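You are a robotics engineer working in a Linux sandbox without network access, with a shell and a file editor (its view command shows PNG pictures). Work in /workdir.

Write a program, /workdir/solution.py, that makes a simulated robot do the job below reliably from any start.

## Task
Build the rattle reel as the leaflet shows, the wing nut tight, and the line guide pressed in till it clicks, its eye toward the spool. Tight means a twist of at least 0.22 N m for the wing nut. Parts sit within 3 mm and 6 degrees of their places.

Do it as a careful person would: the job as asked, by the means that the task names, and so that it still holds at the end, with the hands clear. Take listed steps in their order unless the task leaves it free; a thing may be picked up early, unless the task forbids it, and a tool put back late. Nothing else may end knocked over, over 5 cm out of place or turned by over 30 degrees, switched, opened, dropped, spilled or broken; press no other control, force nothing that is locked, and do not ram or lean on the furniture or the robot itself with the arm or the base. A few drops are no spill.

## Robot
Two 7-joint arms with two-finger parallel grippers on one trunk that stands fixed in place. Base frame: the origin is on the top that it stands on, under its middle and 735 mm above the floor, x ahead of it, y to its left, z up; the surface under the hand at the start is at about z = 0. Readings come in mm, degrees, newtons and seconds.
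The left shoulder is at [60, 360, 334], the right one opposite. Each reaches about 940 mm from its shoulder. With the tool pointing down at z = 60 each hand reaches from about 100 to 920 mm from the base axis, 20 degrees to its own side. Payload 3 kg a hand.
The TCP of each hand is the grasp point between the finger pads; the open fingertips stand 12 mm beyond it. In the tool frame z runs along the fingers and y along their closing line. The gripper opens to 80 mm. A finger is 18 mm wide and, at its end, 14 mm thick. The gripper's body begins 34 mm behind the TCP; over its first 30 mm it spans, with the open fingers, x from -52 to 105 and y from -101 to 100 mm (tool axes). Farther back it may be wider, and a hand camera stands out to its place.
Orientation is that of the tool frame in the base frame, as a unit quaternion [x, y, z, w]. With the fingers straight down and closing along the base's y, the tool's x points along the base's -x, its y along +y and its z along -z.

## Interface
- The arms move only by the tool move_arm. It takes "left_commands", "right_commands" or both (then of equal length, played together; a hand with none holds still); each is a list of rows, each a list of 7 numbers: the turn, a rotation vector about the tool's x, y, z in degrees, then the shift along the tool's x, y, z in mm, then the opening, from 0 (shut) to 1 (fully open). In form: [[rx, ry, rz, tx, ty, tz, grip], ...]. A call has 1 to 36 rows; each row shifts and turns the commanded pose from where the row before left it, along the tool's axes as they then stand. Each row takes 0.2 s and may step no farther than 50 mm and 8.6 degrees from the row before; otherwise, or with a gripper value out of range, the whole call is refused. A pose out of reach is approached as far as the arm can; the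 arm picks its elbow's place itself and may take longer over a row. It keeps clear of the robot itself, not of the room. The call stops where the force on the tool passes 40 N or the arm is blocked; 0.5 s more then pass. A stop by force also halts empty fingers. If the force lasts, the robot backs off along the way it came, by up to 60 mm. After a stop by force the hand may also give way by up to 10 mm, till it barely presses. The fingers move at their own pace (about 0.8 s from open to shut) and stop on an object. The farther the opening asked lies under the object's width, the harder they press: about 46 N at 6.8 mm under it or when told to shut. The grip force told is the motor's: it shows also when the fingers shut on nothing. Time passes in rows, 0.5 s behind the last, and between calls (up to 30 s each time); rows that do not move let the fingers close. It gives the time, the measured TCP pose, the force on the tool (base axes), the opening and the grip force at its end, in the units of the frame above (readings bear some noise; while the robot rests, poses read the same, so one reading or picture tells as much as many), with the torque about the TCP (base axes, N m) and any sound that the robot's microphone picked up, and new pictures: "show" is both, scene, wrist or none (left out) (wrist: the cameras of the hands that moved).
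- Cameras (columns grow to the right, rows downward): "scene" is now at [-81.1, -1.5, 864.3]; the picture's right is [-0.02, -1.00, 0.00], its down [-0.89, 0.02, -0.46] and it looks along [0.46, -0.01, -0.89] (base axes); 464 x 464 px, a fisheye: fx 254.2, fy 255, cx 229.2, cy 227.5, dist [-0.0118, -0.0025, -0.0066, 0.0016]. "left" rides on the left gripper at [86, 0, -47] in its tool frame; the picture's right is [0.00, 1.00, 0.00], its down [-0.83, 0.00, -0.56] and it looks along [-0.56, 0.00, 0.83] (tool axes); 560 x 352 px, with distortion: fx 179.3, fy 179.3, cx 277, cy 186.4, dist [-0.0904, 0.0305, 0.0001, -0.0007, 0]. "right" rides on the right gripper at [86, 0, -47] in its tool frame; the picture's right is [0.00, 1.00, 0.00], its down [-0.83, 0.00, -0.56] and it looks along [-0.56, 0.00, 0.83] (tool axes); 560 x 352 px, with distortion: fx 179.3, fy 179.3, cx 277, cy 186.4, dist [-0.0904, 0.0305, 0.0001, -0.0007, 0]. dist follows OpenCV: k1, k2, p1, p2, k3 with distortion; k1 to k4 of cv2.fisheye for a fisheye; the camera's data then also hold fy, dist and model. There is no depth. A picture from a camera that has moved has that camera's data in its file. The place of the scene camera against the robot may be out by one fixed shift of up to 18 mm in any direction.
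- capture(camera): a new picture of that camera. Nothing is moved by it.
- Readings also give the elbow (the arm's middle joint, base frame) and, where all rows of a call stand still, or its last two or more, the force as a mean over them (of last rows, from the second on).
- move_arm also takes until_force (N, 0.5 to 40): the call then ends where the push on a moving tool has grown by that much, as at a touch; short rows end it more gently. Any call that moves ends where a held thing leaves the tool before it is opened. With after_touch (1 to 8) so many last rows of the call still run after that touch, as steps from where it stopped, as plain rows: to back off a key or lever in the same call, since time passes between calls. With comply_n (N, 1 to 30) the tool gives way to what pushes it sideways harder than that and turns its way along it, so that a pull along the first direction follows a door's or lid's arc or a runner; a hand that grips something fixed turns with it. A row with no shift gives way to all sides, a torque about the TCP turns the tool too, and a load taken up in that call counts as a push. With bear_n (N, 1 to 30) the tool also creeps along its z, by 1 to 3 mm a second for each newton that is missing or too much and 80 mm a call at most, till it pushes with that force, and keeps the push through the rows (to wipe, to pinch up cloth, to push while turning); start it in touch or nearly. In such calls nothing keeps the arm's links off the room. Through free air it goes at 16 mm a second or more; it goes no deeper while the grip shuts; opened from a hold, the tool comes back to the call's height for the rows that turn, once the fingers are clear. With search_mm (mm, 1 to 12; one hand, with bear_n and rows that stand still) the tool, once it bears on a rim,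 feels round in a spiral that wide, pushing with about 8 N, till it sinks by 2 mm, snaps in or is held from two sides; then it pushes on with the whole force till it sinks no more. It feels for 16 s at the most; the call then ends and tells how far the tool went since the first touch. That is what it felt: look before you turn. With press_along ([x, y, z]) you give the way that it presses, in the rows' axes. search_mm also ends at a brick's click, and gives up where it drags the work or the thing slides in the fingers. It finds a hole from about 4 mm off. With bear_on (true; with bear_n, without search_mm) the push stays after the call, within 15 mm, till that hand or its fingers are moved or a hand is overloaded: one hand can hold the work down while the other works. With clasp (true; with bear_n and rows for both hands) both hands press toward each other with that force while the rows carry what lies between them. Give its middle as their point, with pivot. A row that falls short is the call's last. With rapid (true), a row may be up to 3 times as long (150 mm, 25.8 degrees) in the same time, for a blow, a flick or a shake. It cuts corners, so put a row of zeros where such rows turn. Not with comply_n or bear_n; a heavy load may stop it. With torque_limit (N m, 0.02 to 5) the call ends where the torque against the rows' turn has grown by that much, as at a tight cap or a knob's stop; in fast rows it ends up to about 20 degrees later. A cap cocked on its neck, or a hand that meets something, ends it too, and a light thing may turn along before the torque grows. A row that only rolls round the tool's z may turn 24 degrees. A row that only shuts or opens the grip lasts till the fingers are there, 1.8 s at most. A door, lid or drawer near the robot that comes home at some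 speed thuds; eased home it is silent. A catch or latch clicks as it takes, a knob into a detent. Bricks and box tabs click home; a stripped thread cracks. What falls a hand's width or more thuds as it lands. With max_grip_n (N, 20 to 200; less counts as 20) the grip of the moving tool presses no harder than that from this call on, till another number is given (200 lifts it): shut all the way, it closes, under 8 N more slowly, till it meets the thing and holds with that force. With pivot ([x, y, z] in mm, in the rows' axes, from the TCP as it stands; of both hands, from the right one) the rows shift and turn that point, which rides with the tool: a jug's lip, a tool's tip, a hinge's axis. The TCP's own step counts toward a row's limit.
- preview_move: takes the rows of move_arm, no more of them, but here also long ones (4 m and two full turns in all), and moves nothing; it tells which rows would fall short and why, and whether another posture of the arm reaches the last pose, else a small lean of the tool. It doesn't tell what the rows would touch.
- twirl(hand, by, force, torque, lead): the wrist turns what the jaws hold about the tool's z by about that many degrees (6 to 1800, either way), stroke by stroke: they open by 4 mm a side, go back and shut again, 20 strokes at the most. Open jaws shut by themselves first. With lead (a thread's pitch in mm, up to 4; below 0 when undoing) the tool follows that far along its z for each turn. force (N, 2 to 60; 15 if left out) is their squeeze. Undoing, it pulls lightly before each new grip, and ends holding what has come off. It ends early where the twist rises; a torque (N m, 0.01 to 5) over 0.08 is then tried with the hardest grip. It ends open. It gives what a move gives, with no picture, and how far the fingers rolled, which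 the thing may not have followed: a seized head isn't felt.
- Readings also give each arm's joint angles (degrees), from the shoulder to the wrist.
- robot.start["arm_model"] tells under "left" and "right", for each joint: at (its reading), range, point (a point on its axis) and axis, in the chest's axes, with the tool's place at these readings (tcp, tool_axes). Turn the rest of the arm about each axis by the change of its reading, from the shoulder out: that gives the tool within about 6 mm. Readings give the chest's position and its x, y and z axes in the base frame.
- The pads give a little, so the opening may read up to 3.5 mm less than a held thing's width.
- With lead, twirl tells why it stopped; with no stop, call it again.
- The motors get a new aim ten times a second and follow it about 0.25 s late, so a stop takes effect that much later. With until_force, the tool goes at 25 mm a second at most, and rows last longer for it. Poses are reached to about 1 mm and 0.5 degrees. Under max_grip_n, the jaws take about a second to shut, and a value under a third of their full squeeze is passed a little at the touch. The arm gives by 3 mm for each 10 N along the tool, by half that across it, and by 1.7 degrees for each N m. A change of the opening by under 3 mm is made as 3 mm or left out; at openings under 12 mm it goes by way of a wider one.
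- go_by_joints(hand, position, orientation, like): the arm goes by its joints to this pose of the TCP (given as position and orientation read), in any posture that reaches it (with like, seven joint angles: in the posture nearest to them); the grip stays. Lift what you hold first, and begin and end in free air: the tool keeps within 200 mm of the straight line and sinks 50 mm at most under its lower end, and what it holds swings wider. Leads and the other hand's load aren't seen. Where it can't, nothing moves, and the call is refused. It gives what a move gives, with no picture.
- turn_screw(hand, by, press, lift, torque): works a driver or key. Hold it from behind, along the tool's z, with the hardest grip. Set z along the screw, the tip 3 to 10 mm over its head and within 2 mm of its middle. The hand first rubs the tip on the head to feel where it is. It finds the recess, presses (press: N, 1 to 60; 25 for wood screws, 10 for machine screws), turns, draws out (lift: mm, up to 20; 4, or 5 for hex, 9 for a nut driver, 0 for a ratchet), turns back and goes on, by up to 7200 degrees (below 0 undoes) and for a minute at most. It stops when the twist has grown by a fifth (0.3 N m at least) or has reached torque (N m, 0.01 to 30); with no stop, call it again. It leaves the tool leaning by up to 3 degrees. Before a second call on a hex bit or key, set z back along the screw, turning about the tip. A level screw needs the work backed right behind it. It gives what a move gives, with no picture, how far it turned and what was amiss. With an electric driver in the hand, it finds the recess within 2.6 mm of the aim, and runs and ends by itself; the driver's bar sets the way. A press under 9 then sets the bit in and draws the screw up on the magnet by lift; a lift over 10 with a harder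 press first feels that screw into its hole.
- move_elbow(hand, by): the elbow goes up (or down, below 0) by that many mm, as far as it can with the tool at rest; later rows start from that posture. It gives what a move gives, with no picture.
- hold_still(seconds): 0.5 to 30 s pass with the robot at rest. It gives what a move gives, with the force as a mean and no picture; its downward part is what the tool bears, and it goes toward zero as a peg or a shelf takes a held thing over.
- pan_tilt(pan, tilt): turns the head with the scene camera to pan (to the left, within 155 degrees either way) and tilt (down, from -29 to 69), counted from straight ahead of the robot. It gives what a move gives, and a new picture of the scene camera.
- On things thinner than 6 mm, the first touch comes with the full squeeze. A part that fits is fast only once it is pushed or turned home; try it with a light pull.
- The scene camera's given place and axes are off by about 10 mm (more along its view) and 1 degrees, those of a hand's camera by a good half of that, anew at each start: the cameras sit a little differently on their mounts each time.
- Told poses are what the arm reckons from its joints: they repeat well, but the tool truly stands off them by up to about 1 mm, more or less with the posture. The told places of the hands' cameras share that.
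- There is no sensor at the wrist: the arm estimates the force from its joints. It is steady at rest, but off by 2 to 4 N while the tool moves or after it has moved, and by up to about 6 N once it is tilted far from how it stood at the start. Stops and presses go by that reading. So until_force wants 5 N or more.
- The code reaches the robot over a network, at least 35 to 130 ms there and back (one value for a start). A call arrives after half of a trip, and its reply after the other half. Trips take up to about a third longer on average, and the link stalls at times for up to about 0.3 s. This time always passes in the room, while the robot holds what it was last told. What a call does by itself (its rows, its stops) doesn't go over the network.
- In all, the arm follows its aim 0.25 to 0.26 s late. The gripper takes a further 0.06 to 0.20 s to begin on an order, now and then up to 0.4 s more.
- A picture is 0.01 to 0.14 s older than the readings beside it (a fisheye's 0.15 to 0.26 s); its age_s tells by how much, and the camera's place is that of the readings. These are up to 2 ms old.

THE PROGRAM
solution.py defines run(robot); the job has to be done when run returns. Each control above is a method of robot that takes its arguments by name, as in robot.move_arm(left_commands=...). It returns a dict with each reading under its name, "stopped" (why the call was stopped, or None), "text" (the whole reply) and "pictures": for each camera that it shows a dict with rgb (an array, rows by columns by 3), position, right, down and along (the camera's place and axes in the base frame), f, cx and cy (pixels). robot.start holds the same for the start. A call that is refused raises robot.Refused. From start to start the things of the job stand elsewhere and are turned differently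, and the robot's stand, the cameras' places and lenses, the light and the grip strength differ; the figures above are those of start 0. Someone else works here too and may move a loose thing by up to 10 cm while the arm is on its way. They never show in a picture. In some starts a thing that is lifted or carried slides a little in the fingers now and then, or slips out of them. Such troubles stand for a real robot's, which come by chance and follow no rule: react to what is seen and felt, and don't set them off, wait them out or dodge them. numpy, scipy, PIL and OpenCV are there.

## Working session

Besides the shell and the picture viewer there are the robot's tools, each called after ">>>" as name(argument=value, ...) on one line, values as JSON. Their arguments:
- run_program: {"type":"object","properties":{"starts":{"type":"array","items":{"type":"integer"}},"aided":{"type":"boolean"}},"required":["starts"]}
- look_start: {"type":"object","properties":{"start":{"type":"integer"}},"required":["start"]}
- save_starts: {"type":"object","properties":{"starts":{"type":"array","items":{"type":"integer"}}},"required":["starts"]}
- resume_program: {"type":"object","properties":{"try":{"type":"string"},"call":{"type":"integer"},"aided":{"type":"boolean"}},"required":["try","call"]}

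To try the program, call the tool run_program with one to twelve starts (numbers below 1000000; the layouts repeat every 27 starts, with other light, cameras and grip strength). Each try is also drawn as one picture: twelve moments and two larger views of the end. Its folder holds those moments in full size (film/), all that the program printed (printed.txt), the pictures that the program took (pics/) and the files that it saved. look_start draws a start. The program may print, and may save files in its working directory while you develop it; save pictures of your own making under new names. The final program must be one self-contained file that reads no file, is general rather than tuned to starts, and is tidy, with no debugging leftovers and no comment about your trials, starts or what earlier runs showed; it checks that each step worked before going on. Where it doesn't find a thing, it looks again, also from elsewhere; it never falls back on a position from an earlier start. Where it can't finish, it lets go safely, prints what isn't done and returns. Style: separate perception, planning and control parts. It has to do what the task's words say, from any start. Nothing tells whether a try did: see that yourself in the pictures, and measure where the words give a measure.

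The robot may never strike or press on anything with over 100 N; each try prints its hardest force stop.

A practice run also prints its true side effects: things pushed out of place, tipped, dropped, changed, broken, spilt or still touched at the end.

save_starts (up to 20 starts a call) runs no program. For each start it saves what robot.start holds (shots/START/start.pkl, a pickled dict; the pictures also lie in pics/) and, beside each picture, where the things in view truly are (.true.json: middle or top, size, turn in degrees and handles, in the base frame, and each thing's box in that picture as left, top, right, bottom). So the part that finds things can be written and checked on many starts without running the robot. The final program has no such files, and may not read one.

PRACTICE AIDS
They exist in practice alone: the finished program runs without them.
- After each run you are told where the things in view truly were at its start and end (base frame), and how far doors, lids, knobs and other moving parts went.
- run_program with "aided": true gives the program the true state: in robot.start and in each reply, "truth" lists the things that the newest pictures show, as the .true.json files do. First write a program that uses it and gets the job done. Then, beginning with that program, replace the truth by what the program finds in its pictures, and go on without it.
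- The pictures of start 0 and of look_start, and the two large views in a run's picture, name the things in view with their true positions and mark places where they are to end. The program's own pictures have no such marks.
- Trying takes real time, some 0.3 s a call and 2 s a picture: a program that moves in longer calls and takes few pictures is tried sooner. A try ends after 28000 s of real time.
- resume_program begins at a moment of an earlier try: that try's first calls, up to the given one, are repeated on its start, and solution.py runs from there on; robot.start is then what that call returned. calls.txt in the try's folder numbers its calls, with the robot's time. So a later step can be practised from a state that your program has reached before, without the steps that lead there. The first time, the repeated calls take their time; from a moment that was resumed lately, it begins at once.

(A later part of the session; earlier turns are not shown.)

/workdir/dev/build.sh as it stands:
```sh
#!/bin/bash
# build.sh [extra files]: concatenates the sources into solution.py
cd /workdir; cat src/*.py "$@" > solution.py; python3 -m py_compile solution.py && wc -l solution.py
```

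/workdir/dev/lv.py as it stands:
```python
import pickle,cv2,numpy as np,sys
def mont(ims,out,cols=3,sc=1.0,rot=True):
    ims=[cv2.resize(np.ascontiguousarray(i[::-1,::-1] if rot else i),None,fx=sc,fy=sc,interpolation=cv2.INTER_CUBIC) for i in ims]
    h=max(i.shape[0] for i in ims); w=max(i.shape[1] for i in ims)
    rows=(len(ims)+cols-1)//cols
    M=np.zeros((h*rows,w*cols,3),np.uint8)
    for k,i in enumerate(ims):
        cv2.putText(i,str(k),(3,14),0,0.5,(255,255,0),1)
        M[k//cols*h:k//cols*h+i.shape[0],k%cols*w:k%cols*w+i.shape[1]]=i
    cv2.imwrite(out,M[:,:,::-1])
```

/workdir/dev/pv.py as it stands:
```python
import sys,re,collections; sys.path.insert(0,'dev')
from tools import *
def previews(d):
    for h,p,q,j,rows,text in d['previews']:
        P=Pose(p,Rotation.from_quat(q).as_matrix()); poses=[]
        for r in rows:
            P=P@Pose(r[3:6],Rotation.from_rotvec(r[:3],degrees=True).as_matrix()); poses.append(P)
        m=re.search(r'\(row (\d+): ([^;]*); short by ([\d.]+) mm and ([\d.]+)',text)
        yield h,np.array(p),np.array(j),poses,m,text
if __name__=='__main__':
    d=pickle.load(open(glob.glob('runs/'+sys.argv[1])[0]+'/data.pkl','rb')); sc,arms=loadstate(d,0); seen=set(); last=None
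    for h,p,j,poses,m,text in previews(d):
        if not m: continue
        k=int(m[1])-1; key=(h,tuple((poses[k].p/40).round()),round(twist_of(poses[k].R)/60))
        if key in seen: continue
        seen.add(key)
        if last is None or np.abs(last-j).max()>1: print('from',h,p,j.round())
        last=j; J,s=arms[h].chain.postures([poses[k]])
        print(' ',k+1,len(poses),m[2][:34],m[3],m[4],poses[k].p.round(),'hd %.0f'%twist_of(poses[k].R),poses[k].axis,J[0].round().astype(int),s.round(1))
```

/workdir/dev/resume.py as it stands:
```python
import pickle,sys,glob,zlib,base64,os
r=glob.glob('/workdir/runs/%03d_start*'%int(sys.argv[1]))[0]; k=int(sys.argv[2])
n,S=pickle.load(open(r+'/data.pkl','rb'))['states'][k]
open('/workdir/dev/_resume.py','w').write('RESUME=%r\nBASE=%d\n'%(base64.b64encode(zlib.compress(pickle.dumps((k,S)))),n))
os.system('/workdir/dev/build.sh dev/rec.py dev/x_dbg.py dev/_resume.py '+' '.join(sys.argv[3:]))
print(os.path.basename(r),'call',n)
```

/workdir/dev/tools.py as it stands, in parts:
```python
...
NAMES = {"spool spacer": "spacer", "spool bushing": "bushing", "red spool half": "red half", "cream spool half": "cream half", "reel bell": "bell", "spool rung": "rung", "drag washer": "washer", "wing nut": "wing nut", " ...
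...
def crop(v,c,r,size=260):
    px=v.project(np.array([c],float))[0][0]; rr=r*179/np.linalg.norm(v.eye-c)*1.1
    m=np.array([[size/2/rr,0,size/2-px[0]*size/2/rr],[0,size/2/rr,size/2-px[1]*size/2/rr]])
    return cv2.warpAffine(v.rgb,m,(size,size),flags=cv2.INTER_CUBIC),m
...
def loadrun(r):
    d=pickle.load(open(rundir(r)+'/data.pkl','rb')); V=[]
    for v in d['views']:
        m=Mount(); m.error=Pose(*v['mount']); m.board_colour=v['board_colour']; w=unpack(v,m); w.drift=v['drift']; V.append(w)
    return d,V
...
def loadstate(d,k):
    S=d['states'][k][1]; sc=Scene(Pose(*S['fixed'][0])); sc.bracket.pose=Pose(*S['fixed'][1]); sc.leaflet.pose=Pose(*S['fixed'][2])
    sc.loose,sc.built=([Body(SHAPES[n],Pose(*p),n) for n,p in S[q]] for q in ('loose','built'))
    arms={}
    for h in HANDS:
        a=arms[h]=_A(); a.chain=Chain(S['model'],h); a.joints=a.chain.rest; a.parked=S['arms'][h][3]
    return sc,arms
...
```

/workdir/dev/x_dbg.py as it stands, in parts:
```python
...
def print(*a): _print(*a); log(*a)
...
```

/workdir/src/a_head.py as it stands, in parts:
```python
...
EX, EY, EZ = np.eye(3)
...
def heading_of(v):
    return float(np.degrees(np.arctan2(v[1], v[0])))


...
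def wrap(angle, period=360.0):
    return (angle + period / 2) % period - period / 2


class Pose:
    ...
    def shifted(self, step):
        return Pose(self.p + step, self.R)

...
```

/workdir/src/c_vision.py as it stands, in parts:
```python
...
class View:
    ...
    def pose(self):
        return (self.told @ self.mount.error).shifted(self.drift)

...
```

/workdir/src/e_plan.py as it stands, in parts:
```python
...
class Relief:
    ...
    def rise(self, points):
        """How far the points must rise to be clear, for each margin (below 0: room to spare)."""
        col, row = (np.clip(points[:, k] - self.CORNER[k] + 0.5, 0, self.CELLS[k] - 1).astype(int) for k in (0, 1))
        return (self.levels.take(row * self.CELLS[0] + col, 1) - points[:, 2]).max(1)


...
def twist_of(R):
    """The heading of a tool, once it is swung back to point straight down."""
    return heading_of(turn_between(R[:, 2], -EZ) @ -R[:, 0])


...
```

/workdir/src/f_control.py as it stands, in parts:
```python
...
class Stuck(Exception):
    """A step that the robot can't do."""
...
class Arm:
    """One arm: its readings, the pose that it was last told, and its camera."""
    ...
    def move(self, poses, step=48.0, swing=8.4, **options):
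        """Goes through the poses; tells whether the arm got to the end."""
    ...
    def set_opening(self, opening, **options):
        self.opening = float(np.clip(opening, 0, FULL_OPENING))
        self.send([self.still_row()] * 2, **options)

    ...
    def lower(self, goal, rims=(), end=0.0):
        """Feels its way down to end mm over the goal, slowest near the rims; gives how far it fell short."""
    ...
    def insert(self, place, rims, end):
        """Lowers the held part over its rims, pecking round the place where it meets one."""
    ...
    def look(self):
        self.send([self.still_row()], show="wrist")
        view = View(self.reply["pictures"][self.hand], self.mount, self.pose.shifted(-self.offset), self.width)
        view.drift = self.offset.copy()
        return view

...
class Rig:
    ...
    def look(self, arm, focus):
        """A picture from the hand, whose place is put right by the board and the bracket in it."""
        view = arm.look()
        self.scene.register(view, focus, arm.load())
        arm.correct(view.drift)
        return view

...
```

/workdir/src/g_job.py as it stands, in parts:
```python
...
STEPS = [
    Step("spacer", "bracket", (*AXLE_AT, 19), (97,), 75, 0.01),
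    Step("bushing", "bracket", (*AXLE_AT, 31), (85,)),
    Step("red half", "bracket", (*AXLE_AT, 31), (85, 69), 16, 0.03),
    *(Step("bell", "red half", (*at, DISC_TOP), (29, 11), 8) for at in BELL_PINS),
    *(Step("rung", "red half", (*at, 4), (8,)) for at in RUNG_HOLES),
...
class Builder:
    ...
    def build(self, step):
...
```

```bash
cd /workdir; sed -n '/^2 red/,$p' runs/018_start5/log.txt | cut -c1-150 | awk 'NR<=100' | grep -v "^ seen True" | head -85
```

```text
2 red half call 61 t 115 short 0
 take ASIDE tilt 0>0 l c4.9 lean 10 hd -134>-45 fall 0 agr 0.63 moved [ 0.3 -0.1 -0. ] w 13.2/14
 search bell 1 [(array([285., -62.,  21.]), 0)]
 take ASIDE tilt 0>0 l c3.2 lean 0 hd -4>-90 fall 0 agr 0.62 moved [ 0.7 -0.9  0. ] w 15.8/18
 search wing nut 1 [(array([ 384., -356.,   24.]), 1)]
 take ASIDE tilt 1>0 l c1.1 lean 9 hd -112>-90 fall 1 agr 0.64 moved [ 0.6  0.6 -0. ] w 16.8/18
 search wing nut 1 [(array([ 363., -325.,   23.]), 9)]
 take l c3.3 lean -20 hd -67>-67 fall 9 agr 0.76 moved [-0.  -0.  -0.1] w 19.9/22
 held 0.78 d [-0.5 -0.2  0. ] [0.1 0.9 0.3] off [ 0.2  0.5 -0.7] 
3 bell call 123 t 215 short 0
 search bell 1 []
 take l c2.2 lean -10 hd -45>-135 fall 0 agr 0.56 moved [-0.  -0.1  0. ] w 13.2/14
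 held 0.67 d [-0.   0.2 -0.1] [ 0.  -0.1  0. ] off [ 0.6  0.4 -1.2] yaw 75.3
 seen False 0.00 n0 [0. 0. 0.] true (array([-0.1, -0.6,  0.7]), 113.0, 0)
4 bell call 143 t 242 short 0
Trying again: the fingers missed the bell.
 search bell 2 [(array([ 407., -505.,    9.]), 0)]
 take r c2.8 lean -20 hd -133>105 fall 0 agr 0.74 moved [-0.  -0.2  0. ] w 13.2/14
 held 0.71 d [ 0.  -0.1 -0. ] [ 0.  -0.3  0. ] off [ 0.6  0.1 -0.6] yaw 75.5
 seen False 0.00 n0 [0. 0. 0.] true (array([-0.2, -0.6,  0.7]), -11.0, 0)
 seen False 0.50 n39 [-0.  -0.3 -0.4] true (array([-0.2, -0.6,  0.7]), -11.0, 0)
 seen False 0.37 n66 [ 0.3 -0.4 -0. ] true (array([-0.2, -0.6,  0.7]), -11.0, 0)
 seen False 0.49 n64 [ 0.1 -0.4  0.3] true (array([-0.2, -0.6,  0.7]), -11.0, 0)
 search bell 4 []
The bell was felt to go in, but can't be seen there.
5 bell call 188 t 312 short 0
 take r c2.4 lean -19 hd -22>-15 fall 0 agr 0.63 moved [-0.5 -0.8 -0. ] w 13.9/14
 held 0.62 d [ 0.1 -0.2 -0.5] [-0.  -0.1 -0. ] off [ 0.4  0.8 -1. ] yaw 75.5
 seen False 0.00 n0 [0. 0. 0.] true None
6 rung call 210 t 344 short 0
 take l c0.6 lean 0 hd -60>-74 fall 0 agr 0.71 moved [ 0.1 -0.2  0. ] w 8.6/10
 held 0.89 d [ 0.1 -0.1 -0.4] [-0.1  0.9  0. ] off [ 0.4  0.4 -1. ] yaw 75.4
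7 rung call 229 t 377 short 0
 take l c0.0 lean 0 hd -45>-60 fall 0 agr 0.77 moved [ 0.3 -0.3  0. ] w 8.8/10
 held 0.91 d [ 0.2 -0.  -0.5] [ 0.1  0.7 -0. ] off [ 0.6  0.1 -0.7] yaw 75.1
8 rung call 246 t 402 short 0
 take l c0.0 lean 0 hd -30>-30 fall 0 agr 0.92 moved [ 0.4 -0.4  0. ] w 8.8/10
 held 0.87 d [ 0.1  0.1 -0.5] [-0.5  0.6 -0. ] off [ 0.7  0.2 -0.9] yaw 75.6
9 rung call 263 t 428 short 0
 take l c0.1 lean 0 hd 0>-59 fall 0 agr 0.93 moved [ 0.6 -0.2  0. ] w 8.8/10
 held 0.83 d [ 0.2 -0.  -0.4] [ 0.1  0.8 -0. ] off [ 0.5  0.4 -1.3] yaw 75.5
10 rung call 280 t 454 short 0
 take l c0.7 lean 9 hd -30>-45 fall 0 agr 0.72 moved [ 1.  -1.2  0. ] w 8.8/10
 held 0.00 d [-0. -0.  0.] [-0.  0.  0.] off [ 1.2 -0.1 -1.3] yaw 76.5
 seen False 0.90 n20 [ 0.1  0.1 -0.1] true (array([-1.5,  0.8,  0.8]), -59.0, 0)
11 rung call 300 t 479 short 0
 take l c0.7 lean 9 hd -45>-118 fall 0 agr 0.70 moved [ 0.1 -0.3  0. ] w 8.8/10
 held 0.90 d [ 0.  -0.1 -0.7] [ 0.3  1.  -0.1] off [ 0.6 -0.6 -1.2] yaw 77.3
12 cream half call 317 t 502 short 0
 take l c0.0 lean 0 hd -112>-110 fall 0 agr 0.87 moved [ 0.2  0.2 -0.1] w 23.5/26
 held 0.78 d [-0.1 -0.1 -0.3] [ 0.2 -1.  -0. ] off [-0.  0. -1.] yaw 78.8
  touch holding [ 0.4 -0.1  7.7] F [ 0.8 -0.9  0.6]
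  touch holding [-0.3 -0.2  9.1] F [-1.   0.2  1.1]
  touch holding [ 0.4 -0.1 10.6] F [ 0.7 -0.4  1.4]
  touch holding [-0.2 -0.5 12.3] F [0.4 0.3 1. ]
  touch holding [-0.  -0.1 14. ] F [-1.6 -0.1 -0.2]
  touch holding [-0.  -0.7 12.7] F [-0.2 -0.2  0.5]
  touch holding [-0.3 -0.2 15.7] F [-0.9 -0.9 -0.4]
  touch holding [-0.3 -0.9 15.7] F [-0.3  1.1 -0.1]
  touch holding [ 0.1 -0.2 15.4] F [ 1.2  0.4 -0.7]
  touch holding [-0.2 -0.7 17.8] F [ 0.5 -0.5  0.3]
  touch holding [-0.2 -0.9 20.1] F [ 0.5  0.6 -0.6]
  touch holding [-0.  -0.1 21.6] F [-0.1 -1.5 -1.5]
  touch holding [-0.2 -0.2 21.3] F [ 0.5  0.1 -0.5]
 held 0.76 d [ 0.1  0.  -0.8] [-0.3  1.2 -0.2] off [ 0.1  0.1 -1.3] yaw 79.1
  touch holding [-0.3 -0.3 16.8] F [ 0.1 -2.2 -0.2]
  touch holding [-0.3 -0.6 16.8] F [ 0.7 -1.2  0.4]
  touch holding [ 0.5  0.6 14.8] F [ 0.2 -1.   1.3]
  touch holding [ 0.2  0.3 12. ] F [ 0.1  0.  -0.2]
  touch holding [-0.2 -1.  12.1] F [ 1.  -1.   1.4]
  touch holding [ 0.2  0.1 12.3] F [-0.3  0.5  2. ]
  touch holding [-0.   0.4 11.7] F [0.  0.8 1.4]
  touch holding [-0.3 -0.3 14.5] F [-0.1 -0.6 -0.3]
  touch holding [ 0.2 -0.5 14.4] F [ 0.6 -0.5 -0.6]
  touch holding [ 0.2 -0.7 11.8] F [-0.1 -0.7 -0.1]
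  touch holding [ 0.1 -0.1 12.4] F [ 0.4  3.2 -0.9]
  touch holding [ 0.  -1.4 11.7] F [-0.1 -0.4  0.2]
  touch holding [-0.2 -0.3 10.9] F [ 0.2 -0.3  0.3]
 held 0.77 d [ 0.1  0.  -0.5] [ 0.1 -1.4  0.2] off [ 0.2 -0.1 -1.3] yaw 77.6
  touch holding [-0.  -0.2 10.8] F [1.  0.5 0.1]
  touch holding [-0.1 -0.4 10.9] F [-0.4 -0.1  0.5]
  touch holding [-0.   0.  12.3] F [ 0.9  0.1 -0.3]
  touch holding [-0.3 -0.5 14.6] F [-0.1 -0.4  0.4]
  touch holding [ 0.1  0.4 14.7] F [-1.4 -0.9  0.9]
  touch holding [-0.4 -0.6 14.4] F [ 0.9 -0.7  0.1]
```

View /workdir/runs/018_start5/film.png

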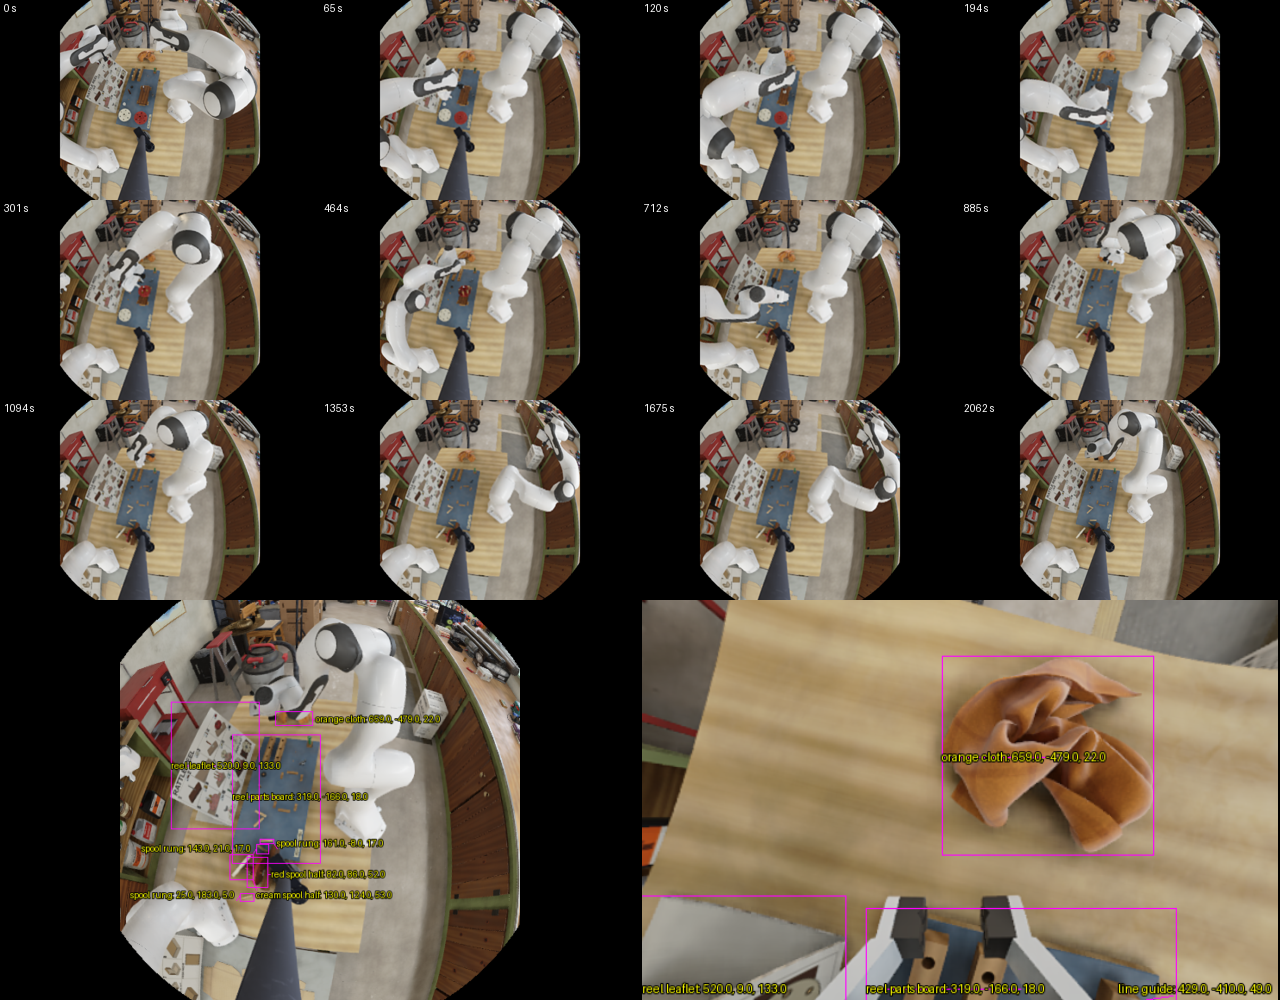

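```bash
cd /workdir; cat > dev/x_e.py <<'E'
def tr(B, names=('red half', 'cream half', 'rung', 'bushing')):
    return [(NAMES[t['name']][:3], [round(c, 1) for c in t['centre']], t['yaw'], t['tilt']) for t in B.robot.truth if NAMES.get(t['name']) in names]
def ins(arm, place, rims, end):
    arm.move([place.shifted((rims[0] + 4) * EZ)], step=4.0)
    arm.move([place.shifted(28 * EZ)], step=3.0)
    for h in (26, 22, 18, 15, 13, 12, 11, 10, 9, 8, 7, 6, 5, 4):
        arm.move([place.shifted(h * EZ)], step=1.5); arm.set_opening(0)
        print(h, arm.pose.p - place.p, arm.force, (arm.torque * 100).round(), Rotation.from_matrix(arm.pose.R @ place.R.T).as_rotvec(degrees=True))
        if arm.force[2] > 12: break
    arm.look(); print(tr(B_))
    arm.set_opening(36); arm.look(); print(tr(B_, ('cream half', 'red half')))
    raise Stuck('x')
def experiment(B):
    global B_; B_ = B
    Arm.insert = ins; B.build(STEPS[12])
E
sed -i "s|^r=glob.glob.*; k=|r=glob.glob('/workdir/runs/'+sys.argv[1]+'*')[0]; k=|" dev/resume.py; python3 dev/resume.py 018_start5 12 dev/x_e.py
cat > dev/t.py <<'E'
import sys; sys.path.insert(0,'dev')
from tools import *
import tools; tools.rundir=lambda r:'/workdir/runs/018_start5'
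d,V=tools.loadrun(0)
W=[v for v in V if 280<v.meta['n']<335]; print([v.meta['n'] for v in W])
ims=[crop(v,[304,-215,90],75,330)[0] for v in W if v.meta['held'] or np.linalg.norm(v.tool.p[:2]-[304,-215])<60]
cv2.imwrite('/tmp/a.png',np.hstack(ims[:5])[:,:,::-1])
E
python3 dev/t.py
```

```text
2074 solution.py
018_start5 call 317
[284, 291, 297, 300, 304, 311, 317, 321, 328]
```

View /tmp/a.png

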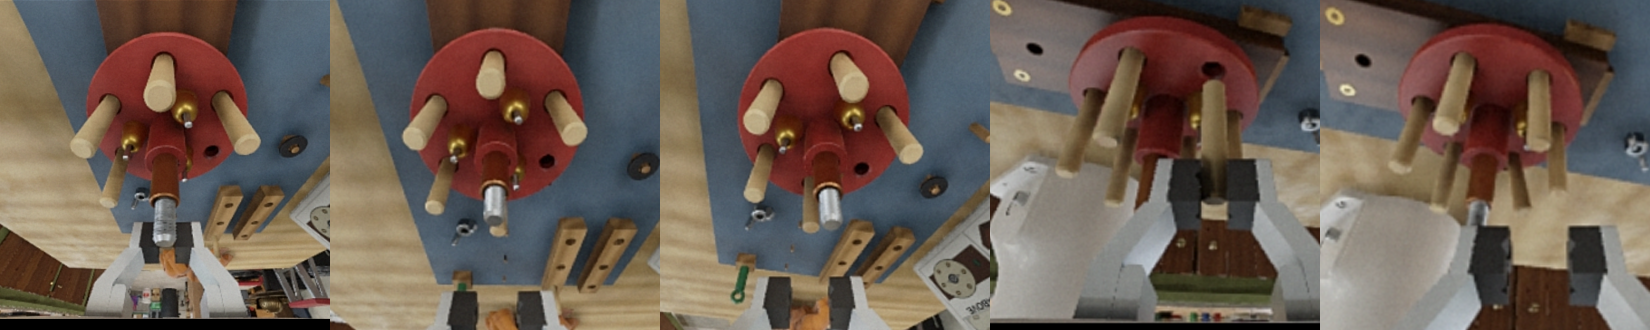

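>>> resume_program(try="018_start5", call=317, aided=true)

```text
start 5: the program ran to its end; ended at 548 s after 44 calls; force stops 0; side effects: none; picture: runs/019_start5/film.png
truly, at the start (base frame, mm): spool spacer middle [320.0, -19.0, 18.0], turned 29.0 degrees; spool bushing middle [377.0, -111.0, 47.0], turned -45.0 degrees; red spool half middle [144.0, -69.0, 34.0], turned -45.0 degrees; cream spool half middle [238.0, 26.0, 24.0], turned -45.0 degrees; reel bell middle [336.0, -397.0, 9.0], turned 113.0 degrees; reel bell middle [554.0, -369.0, 9.0], turned -18.0 degrees; reel bell middle [467.0, -452.0, 9.0], turned 113.0 degrees; spool rung middle [451.0, -249.0, 42.0], turned -45.0 degrees; spool rung middle [487.0, -284.0, 42.0], turned -45.0 degrees; spool rung middle [522.0, -320.0, 42.0], turned -45.0 degrees; spool rung middle [490.0, -210.0, 42.0], turned -45.0 degrees; spool rung middle [525.0, -245.0, 42.0], turned -45.0 degrees; spool rung middle [561.0, -281.0, 42.0], turned -45.0 degrees; drag washer middle [419.0, -153.0, 22.0], turned -45.0 degrees; wing nut middle [245.0, -256.0, 22.0], turned -33.0 degrees; line guide middle [430.0, -411.0, 49.0], turned -45.0 degrees
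truly, at the end (base frame, mm): red spool half middle [303.0, -215.0, 65.0], turned -48.0 degrees; cream spool half middle [304.0, -215.0, 106.0], turned -41.0 degrees; spool rung middle [312.0, -179.0, 75.0], turned -64.0 degrees; spool rung middle [339.0, -205.0, 74.0], turned -122.0 degrees; spool rung middle [276.0, -189.0, 74.0], turned -66.0 degrees; drag washer middle [419.0, -153.0, 22.0], turned -45.0 degrees; line guide middle [430.0, -411.0, 49.0], turned -45.0 degrees; reel bracket middle [287.0, -200.0, 70.0], turned -45.0 degrees; reel parts board middle [320.0, -168.0, 18.0], turned -45.0 degrees; reel leaflet middle [520.0, 9.0, 133.0], turned -43.0 degrees
26 [ 0.2 -0.1 25.4] [-0.7 -0.7 -0.6] [20.  8.  7.] [0.1 0.4 0.3]
22 [ 0.1 -0.2 22.1] [0.6 0.4 0.6] [16. 21.  6.] [0.1 0.4 0.3]
18 [-0.1 -0.1 18.4] [0.6 0.3 0.2] [8. 3. 2.] [ 0.1 -0.1 -0. ]
15 [-0.3 -0.2 15.1] [ 0.4  0.1 -0.3] [13. -2.  8.] [ 0.1 -0.1 -0. ]
13 [-0.2 -0.2 13.2] [-0.5  0.8 -0.7] [ -1. -13.  11.] [ 0.1 -0.1 -0. ]
12 [-0.  -0.2 12.2] [-0.8  0.3  0.3] [  8. -15.   7.] [ 0.1 -0.  -0. ]
11 [-0.1 -0.3 11.3] [-0.3 -0.2  1.1] [ 2. -8.  4.] [ 0.1 -0.  -0. ]
10 [ 0.7  0.3 11. ] [-1.  -0.9  2.6] [  1. -16.  12.] [-0.1 -0.  -0. ]
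9 [0.2 0.1 9.6] [-0.1  0.1  2.9] [-12.  -1.  12.] [-0.2 -0.1 -0. ]
8 [ 0.8 -0.2  8.4] [0.5 0.3 3.7] [-10.   1.  16.] [-0.  -0.1 -0. ]
7 [0.3 0.2 7.8] [ 0.6 -0.5  3.8] [-6. -7. 20.] [-0.2 -0.3 -0. ]
6 [0.4 0.2 7.3] [1.4 0.2 7.1] [ -9. -13.  23.] [-0.1 -0.   0. ]
5 [ 0.6 -0.2  7.2] [2.  1.7 8. ] [ -4. -10.  24.] [-0.1 -0.   0.1]
4 [ 0.8 -0.1  7. ] [0.9 1.2 9.1] [ -8. -12.  21.] [-0.1  0.1  0. ]
[('bus', [303.0, -216.0, 77.0], -48.0, 0), ('red', [303.0, -216.0, 65.0], -48.0, 3), ('cre', [303.0, -216.0, 105.0], -41.0, 5), ('run', [297.0, -252.0, 71.0], -110.0, 16), ('run', [312.0, -179.0, 75.0], -65.0, 5), ('run', [339.0, -206.0, 75.0], -122.0, 4), ('run', [266.0, -226.0, 73.0], -50.0, 7), ('run', [276.0, -190.0, 74.0], -64.0, 7), ('run', [330.0, -243.0, 73.0], -63.0, 5)]
[('red', [303.0, -215.0, 65.0], -48.0, 2), ('cre', [304.0, -215.0, 106.0], -41.0, 5)]
FAIL at  nsert(place, step.rims, transfer.fall)   File "solution.py", line 2071, in ins     raise Stuck('x') <run_path>.Stuck: x
```

```bash
cd /workdir; cat > dev/t.py <<'E'
import sys; sys.path.insert(0,'dev')
from tools import *
import tools
for run in ('018_start5','018_start6','015_start5'):
    tools.rundir=lambda r:'/workdir/runs/'+run
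    d,V=tools.loadrun(0); n0=d['states'][6][0]; n1=d['states'][12][0]+12; print(run)
    for v in V:
        if n0<v.meta['n']<n1 and np.linalg.norm(v.tool.p[:2]-[304,-215])<60 and (not v.meta['held'] or v.meta['held'][0]!='rung'):
            T=v.meta['truth']; red=[t for t in T if t['name']=='red spool half']
            if not red: continue
            red=red[0]; c=np.array(red['centre'])
            out=[]
            for t in T:
                if t['name']=='spool rung' and t['centre'][2]>60:
                    q=np.array(t['centre'])-c; a=heading_of(q)-red['yaw']
                    out.append((round(heading_of(q)),'%.0f/%+.1f/z%.0f/t%d'%(np.hypot(*q[:2]),wrap(a,60)*0.665,t['centre'][2],t['tilt'])))
            print(' ',v.meta['n'],c,red['yaw'],red['tilt'],[f'{a}:{b}' for a,b in sorted(out)])
print(t)
E
python3 dev/t.py | cut -c1-220
```

```text
018_start5
  229 [ 303. -216.   65.] -45.0 0 ['73:38/-1.3/z73/t0']
  246 [ 304. -216.   65.] -44.0 0 ['74:37/-1.0/z73/t0', '136:37/+0.1/z73/t0']
  263 [ 304. -216.   65.] -44.0 0 ['-163:38/+0.7/z73/t0', '74:37/-1.0/z73/t0', '136:37/+0.1/z73/t0']
  280 [ 304. -216.   65.] -44.0 0 ['-163:38/+0.7/z73/t0', '-104:38/+0.2/z73/t0', '76:38/+0.2/z73/t0', '137:38/+0.7/z73/t0']
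  297 [ 303. -216.   65.] -43.0 0 ['-163:38/-0.0/z73/t0', '-102:38/+0.5/z73/t0', '-42:38/+0.8/z73/t0', '76:38/-0.4/z73/t0', '136:37/-0.6/z73/t0']
  300 [ 303. -216.   65.] -43.0 0 ['-163:38/-0.0/z73/t0', '-102:38/+0.5/z73/t0', '-42:38/+0.8/z73/t0', '76:38/-0.4/z73/t0', '136:37/-0.6/z73/t0']
  317 [ 302. -216.   65.] -44.0 0 ['-164:37/-0.3/z73/t0', '-96:36/+5.1/z73/t13', '-43:38/+0.7/z73/t0', '15:38/-0.6/z73/t0', '75:38/-0.7/z73/t0', '135:38/-0.7/z73/t0']
  328 [ 303. -216.   65.] -44.0 0 ['-165:38/-0.6/z73/t0', '-98:36/+4.1/z73/t13', '-44:37/+0.1/z73/t0', '16:37/-0.3/z73/t0', '76:38/+0.2/z73/t0', '136:39/+0.0/z73/t0']
018_start6
  276 [ 305. -217.   65.] -42.0 0 ['79:38/+0.9/z73/t0']
  293 [ 305. -217.   65.] -41.0 0 ['79:38/+0.2/z73/t0', '139:38/+0.2/z73/t0']
  310 [ 305. -217.   65.] -41.0 0 ['-161:37/-0.1/z73/t0', '79:38/+0.2/z73/t0', '138:38/-0.5/z73/t0']
  327 [ 305. -216.   65.] -40.0 0 ['-160:37/+0.3/z73/t0', '-99:38/+0.7/z73/t0', '79:38/-0.5/z73/t0', '140:38/+0.3/z73/t0']
  344 [ 306. -216.   65.] -40.0 0 ['-160:38/-0.1/z73/t0', '-100:39/-0.3/z73/t0', '-41:37/-0.4/z73/t0', '81:37/+0.5/z73/t0', '140:38/+0.3/z73/t0']
  361 [ 304. -217.   65.] -42.0 0 ['-162:38/+0.3/z73/t0', '-102:38/-0.1/z73/t0', '-42:38/+0.2/z73/t0', '18:38/+0.3/z73/t0', '78:38/-0.1/z73/t0', '137:38/-0.6/z73/t0']
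  372 [ 304. -217.   65.] -42.0 0 ['-162:38/+0.3/z73/t0', '-102:38/-0.1/z73/t0', '-42:38/+0.2/z73/t0', '18:38/+0.3/z73/t0', '78:38/-0.1/z73/t0', '137:38/-0.6/z73/t0']
015_start5
  241 [ 303. -215.   65.] -45.0 0 ['76:38/+0.9/z73/t0']
  262 [ 304. -215.   65.] -43.0 0 ['76:37/-0.7/z73/t0', '137:38/+0.1/z73/t0']
  279 [ 304. -215.   65.] -43.0 0 ['-163:39/-0.3/z73/t0', '76:37/-0.7/z73/t0', '137:38/+0.1/z73/t0']
  296 [ 304. -215.   65.] -43.0 0 ['-163:39/-0.3/z73/t0', '-104:38/-0.4/z73/t0', '78:38/+0.5/z73/t0', '137:38/+0.1/z73/t0']
  313 [ 303. -215.   65.] -42.0 0 ['-163:38/-0.7/z73/t0', '-102:38/-0.1/z73/t0', '-42:38/+0.2/z73/t0', '78:38/-0.1/z73/t0', '137:38/-0.6/z73/t0']
  334 [ 303. -215.   65.] -42.0 0 ['-163:39/-1.0/z73/t0', '-104:38/-1.1/z73/t0', '-43:37/-0.5/z73/t0', '18:38/+0.3/z73/t0', '78:38/-0.1/z73/t0', '137:38/-0.6/z73/t0']
  345 [ 303. -215.   65.] -42.0 0 ['-163:39/-1.0/z73/t0', '-104:38/-1.1/z73/t0', '-43:37/-0.5/z73/t0', '18:38/+0.3/z73/t0', '78:38/-0.1/z73/t0', '137:38/-0.6/z73/t0']
{'name': 'reel bracket', 'centre': [287.0, -199.0, 70.0], 'size': [165.0, 75.0, 116.0], 'yaw': -45.0, 'tilt': 0, 'foot_top_z': [12.0, 128.0]}
```

```bash
cd /workdir; cat > dev/t.py <<'E'
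import sys; sys.path.insert(0,'dev')
from pv import *
import tools
tools.rundir=lambda r:'/workdir/runs/018_start5'
d,V=tools.loadrun(0)
for v in V:
    if 296<v.meta['n']<318: print(v.meta['n'],v.tool.p,round(twist_of(v.tool.R)),v.tool.axis,v.opening,[(t['centre'],t['tilt']) for t in v.meta['truth'] if t['name']=='spool rung' and t['centre'][1]<-245 and t['centre'][0]<320])
sc,arms=loadstate(d,11)
for h,p,j,poses,m,text in previews(d):
    if any(np.linalg.norm(p-v.tool.p)<1 for v in V if 296<v.meta['n']<301) or (len(poses) and np.linalg.norm(poses[-1].p[:2]-[340,-205])<12 and poses[-1].p[2]<130):
        print('route',[tuple(q.p.round().astype(int).tolist()) for q in poses])
E
python3 dev/t.py | cut -c1-330; sed -n '/^ *29[7-9]\b/,/^ *318\b/p' runs/018_start5/calls.txt | cut -c1-130 | head -24
```

```text
297 [ 330.1 -240.   151.2] -44 [ 0.12 -0.12 -0.99] 17.8 [([295.0, -253.0, 73.0], 0)]
300 [ 331.1 -241.1  143.6] -30 [ 0.15 -0.09 -0.98] 17.8 [([295.0, -253.0, 73.0], 0)]
304 [ 519.9 -317.8  100.3] -45 [ 0.12 -0.12 -0.99] 23.7 [([295.0, -253.0, 73.0], 0)]
311 [ 341.6 -203.2  115.9] -118 [-0.08 -0.15 -0.99] 8.8 [([295.0, -253.0, 73.0], 0)]
317 [ 340.2 -202.3  150.5] -118 [-0.08 -0.17 -0.98] 17.8 [([298.0, -252.0, 73.0], 13)]
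route [(330, -240, 151), (331, -241, 147), (331, -241, 144), (331, -241, 144)]
route [(331, -241, 144), (369, -257, 135), (406, -272, 127), (444, -287, 118), (482, -303, 110), (520, -318, 101), (520, -318, 101), (520, -318, 69)]
route [(520, -318, 68), (520, -318, 150), (502, -306, 150), (484, -295, 150), (466, -284, 150), (448, -272, 150), (430, -261, 150), (412, -250, 150), (395, -238, 150), (377, -227, 150), (359, -215, 150), (341, -204, 150), (341, -204, 117), (341, -204, 99)]
route [(521, -318, 137), (503, -307, 137), (485, -295, 137), (467, -284, 137), (449, -272, 137), (431, -261, 137), (413, -249, 137), (395, -238, 137), (377, -227, 136), (359, -215, 136), (341, -204, 136), (341, -204, 117)]
297 477.0 s move_arm
298 477.2 s preview_move
299 478.6 s move_arm
300 479.3 s move_arm
301 481.4 s preview_move
302 483.7 s move_arm
303 483.8 s preview_move
304 484.5 s move_arm
305 485.4 s move_arm
306 487.3 s move_arm
307 488.7 s move_arm
308 490.4 s move_arm
309 490.6 s preview_move
310 493.5 s move_arm
311 494.2 s move_arm
312 495.3 s move_arm
313 497.4 s move_arm
314 498.6 s move_arm
315 499.9 s move_arm
316 501.1 s move_arm
317 501.8 s move_arm
318 502.8 s preview_move
```

```bash
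cd /workdir; cat > dev/x_e.py <<'E'
def tr(B):
    return [(NAMES[t['name']][:3], t['centre'], t['yaw'], t['tilt']) for t in B.robot.truth if t['name'] == 'red spool half' or t['name'] == 'spool rung' and t['centre'][2] > 60 and (t['tilt'] or t['centre'][1] < -245 and t['centre'][0] < 320 or t['centre'][0] > 336)]
def ins(arm, place, rims, end):
    arm.move([place.shifted((rims[0] + 4) * EZ)], step=4.0)
    for h in (6, 2, 1, 0):
        arm.lower(place, rims, h); arm.look(); print(h, arm.pose.p - place.p, arm.force, tr(B_))
    arm.set_opening(17.8); arm.look(); print('open', tr(B_))
    arm.rise(12, 4.0); arm.look(); print('up', tr(B_))
    arm.rise(40, 20.0); arm.look(); print('up', tr(B_))
    raise Stuck('x')
def experiment(B):
    global B_; B_ = B
    Arm.insert = ins; B.build(STEPS[11])
E
python3 dev/resume.py 018_start5 11 dev/x_e.py
```

```text
2072 solution.py
018_start5 call 300
```

>>> resume_program(try="018_start5", call=300, aided=true)

```text
start 5: the program ran to its end; ended at 509 s after 26 calls; force stops 0; side effects: none; picture: runs/020_start5/film.png
truly, at the start (base frame, mm): spool spacer middle [320.0, -19.0, 18.0], turned 29.0 degrees; spool bushing middle [377.0, -111.0, 47.0], turned -45.0 degrees; red spool half middle [144.0, -69.0, 34.0], turned -45.0 degrees; cream spool half middle [238.0, 26.0, 24.0], turned -45.0 degrees; reel bell middle [336.0, -397.0, 9.0], turned 113.0 degrees; reel bell middle [554.0, -369.0, 9.0], turned -18.0 degrees; reel bell middle [467.0, -452.0, 9.0], turned 113.0 degrees; spool rung middle [451.0, -249.0, 42.0], turned -45.0 degrees; spool rung middle [487.0, -284.0, 42.0], turned -45.0 degrees; spool rung middle [522.0, -320.0, 42.0], turned -45.0 degrees; spool rung middle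 [490.0, -210.0, 42.0], turned -45.0 degrees; spool rung middle [525.0, -245.0, 42.0], turned -45.0 degrees; spool rung middle [561.0, -281.0, 42.0], turned -45.0 degrees; drag washer middle [419.0, -153.0, 22.0], turned -45.0 degrees; wing nut middle [245.0, -256.0, 22.0], turned -33.0 degrees; line guide middle [430.0, -411.0, 49.0], turned -45.0 degrees
truly, at the end (base frame, mm): spool bushing middle [303.0, -216.0, 78.0], turned -44.0 degrees; red spool half middle [302.0, -216.0, 65.0], turned -44.0 degrees; cream spool half middle [238.0, 25.0, 24.0], turned -45.0 degrees; reel bell middle [323.0, -221.0, 64.0], turned -9.0 degrees; reel bell middle [296.0, -195.0, 64.0], turned -10.0 degrees; spool rung middle [293.0, -253.0, 73.0], turned -107.0 degrees; spool rung middle [311.0, -179.0, 73.0], turned -61.0 degrees; spool rung middle [339.0, -206.0, 73.0], turned -118.0 degrees; spool rung middle [266.0, -226.0, 73.0], turned -44.0 degrees; spool rung middle [275.0, -189.0, 73.0], turned -61.0 degrees; spool rung middle [329.0, -242.0, 73.0], turned -60.0 degrees; drag washer middle [419.0, -153.0, 22.0], turned -45.0 degrees; wing nut middle [363.0, -325.0, 22.0], turned -90.0 degrees; line guide middle [430.0, -411.0, 49.0], turned -45.0 degrees; reel bracket middle [287.0, -199.0, 70.0], turned -45.0 degrees; reel parts board middle [320.0, -168.0, 18.0], turned -45.0 degrees
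6 [-0.1 -0.4  6.2] [ 1.3 -0.3  1.5] [('red', [303.0, -216.0, 65.0], -43.0, 3), ('run', [295.0, -253.0, 74.0], -106.0, 3), ('run', [313.0, -179.0, 73.0], -60.0, 3), ('run', [339.0, -205.0, 77.0], -118.0, 3), ('run', [268.0, -226.0, 75.0], -43.0, 3), ('run', [276.0, -190.0, 74.0], -59.0, 3), ('run', [331.0, -241.0, 72.0], -59.0, 3)]
2 [-0.2 -0.2  1.5] [ 0.8 -0.2  1.4] [('red', [303.0, -216.0, 65.0], -44.0, 1), ('run', [294.0, -253.0, 73.0], -107.0, 2), ('run', [311.0, -179.0, 73.0], -61.0, 2), ('run', [339.0, -205.0, 73.0], -118.0, 3), ('run', [266.0, -226.0, 74.0], -44.0, 1), ('run', [276.0, -189.0, 73.0], -60.0, 3), ('run', [331.0, -242.0, 73.0], -60.0, 4)]
1 [-0.2 -0.2  1.5] [ 0.7 -0.2  1.4] [('red', [303.0, -216.0, 65.0], -44.0, 1), ('run', [293.0, -253.0, 73.0], -107.0, 1), ('run', [312.0, -179.0, 73.0], -61.0, 2), ('run', [339.0, -205.0, 73.0], -118.0, 3), ('run', [266.0, -227.0, 74.0], -44.0, 1), ('run', [276.0, -190.0, 73.0], -61.0, 1), ('run', [330.0, -242.0, 73.0], -60.0, 1)]
0 [ 0.1 -0.1  0.3] [ 0.4 -0.9  2. ] [('red', [303.0, -215.0, 65.0], -44.0, 3), ('run', [294.0, -252.0, 75.0], -107.0, 3), ('run', [313.0, -178.0, 72.0], -61.0, 3), ('run', [339.0, -205.0, 72.0], -118.0, 3), ('run', [267.0, -226.0, 75.0], -44.0, 3), ('run', [276.0, -189.0, 74.0], -61.0, 3), ('run', [331.0, -242.0, 73.0], -60.0, 3)]
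open [('red', [302.0, -216.0, 65.0], -44.0, 0), ('run', [293.0, -253.0, 73.0], -107.0, 0), ('run', [339.0, -206.0, 73.0], -118.0, 0)]
up [('red', [302.0, -216.0, 65.0], -44.0, 0), ('run', [293.0, -253.0, 73.0], -107.0, 0), ('run', [339.0, -206.0, 73.0], -118.0, 0)]
up [('red', [302.0, -216.0, 65.0], -44.0, 0), ('run', [293.0, -253.0, 73.0], -107.0, 0), ('run', [339.0, -206.0, 73.0], -118.0, 0)]
FAIL at  nsert(place, step.rims, transfer.fall)   File "solution.py", line 2069, in ins     raise Stuck('x') <run_path>.Stuck: x
```

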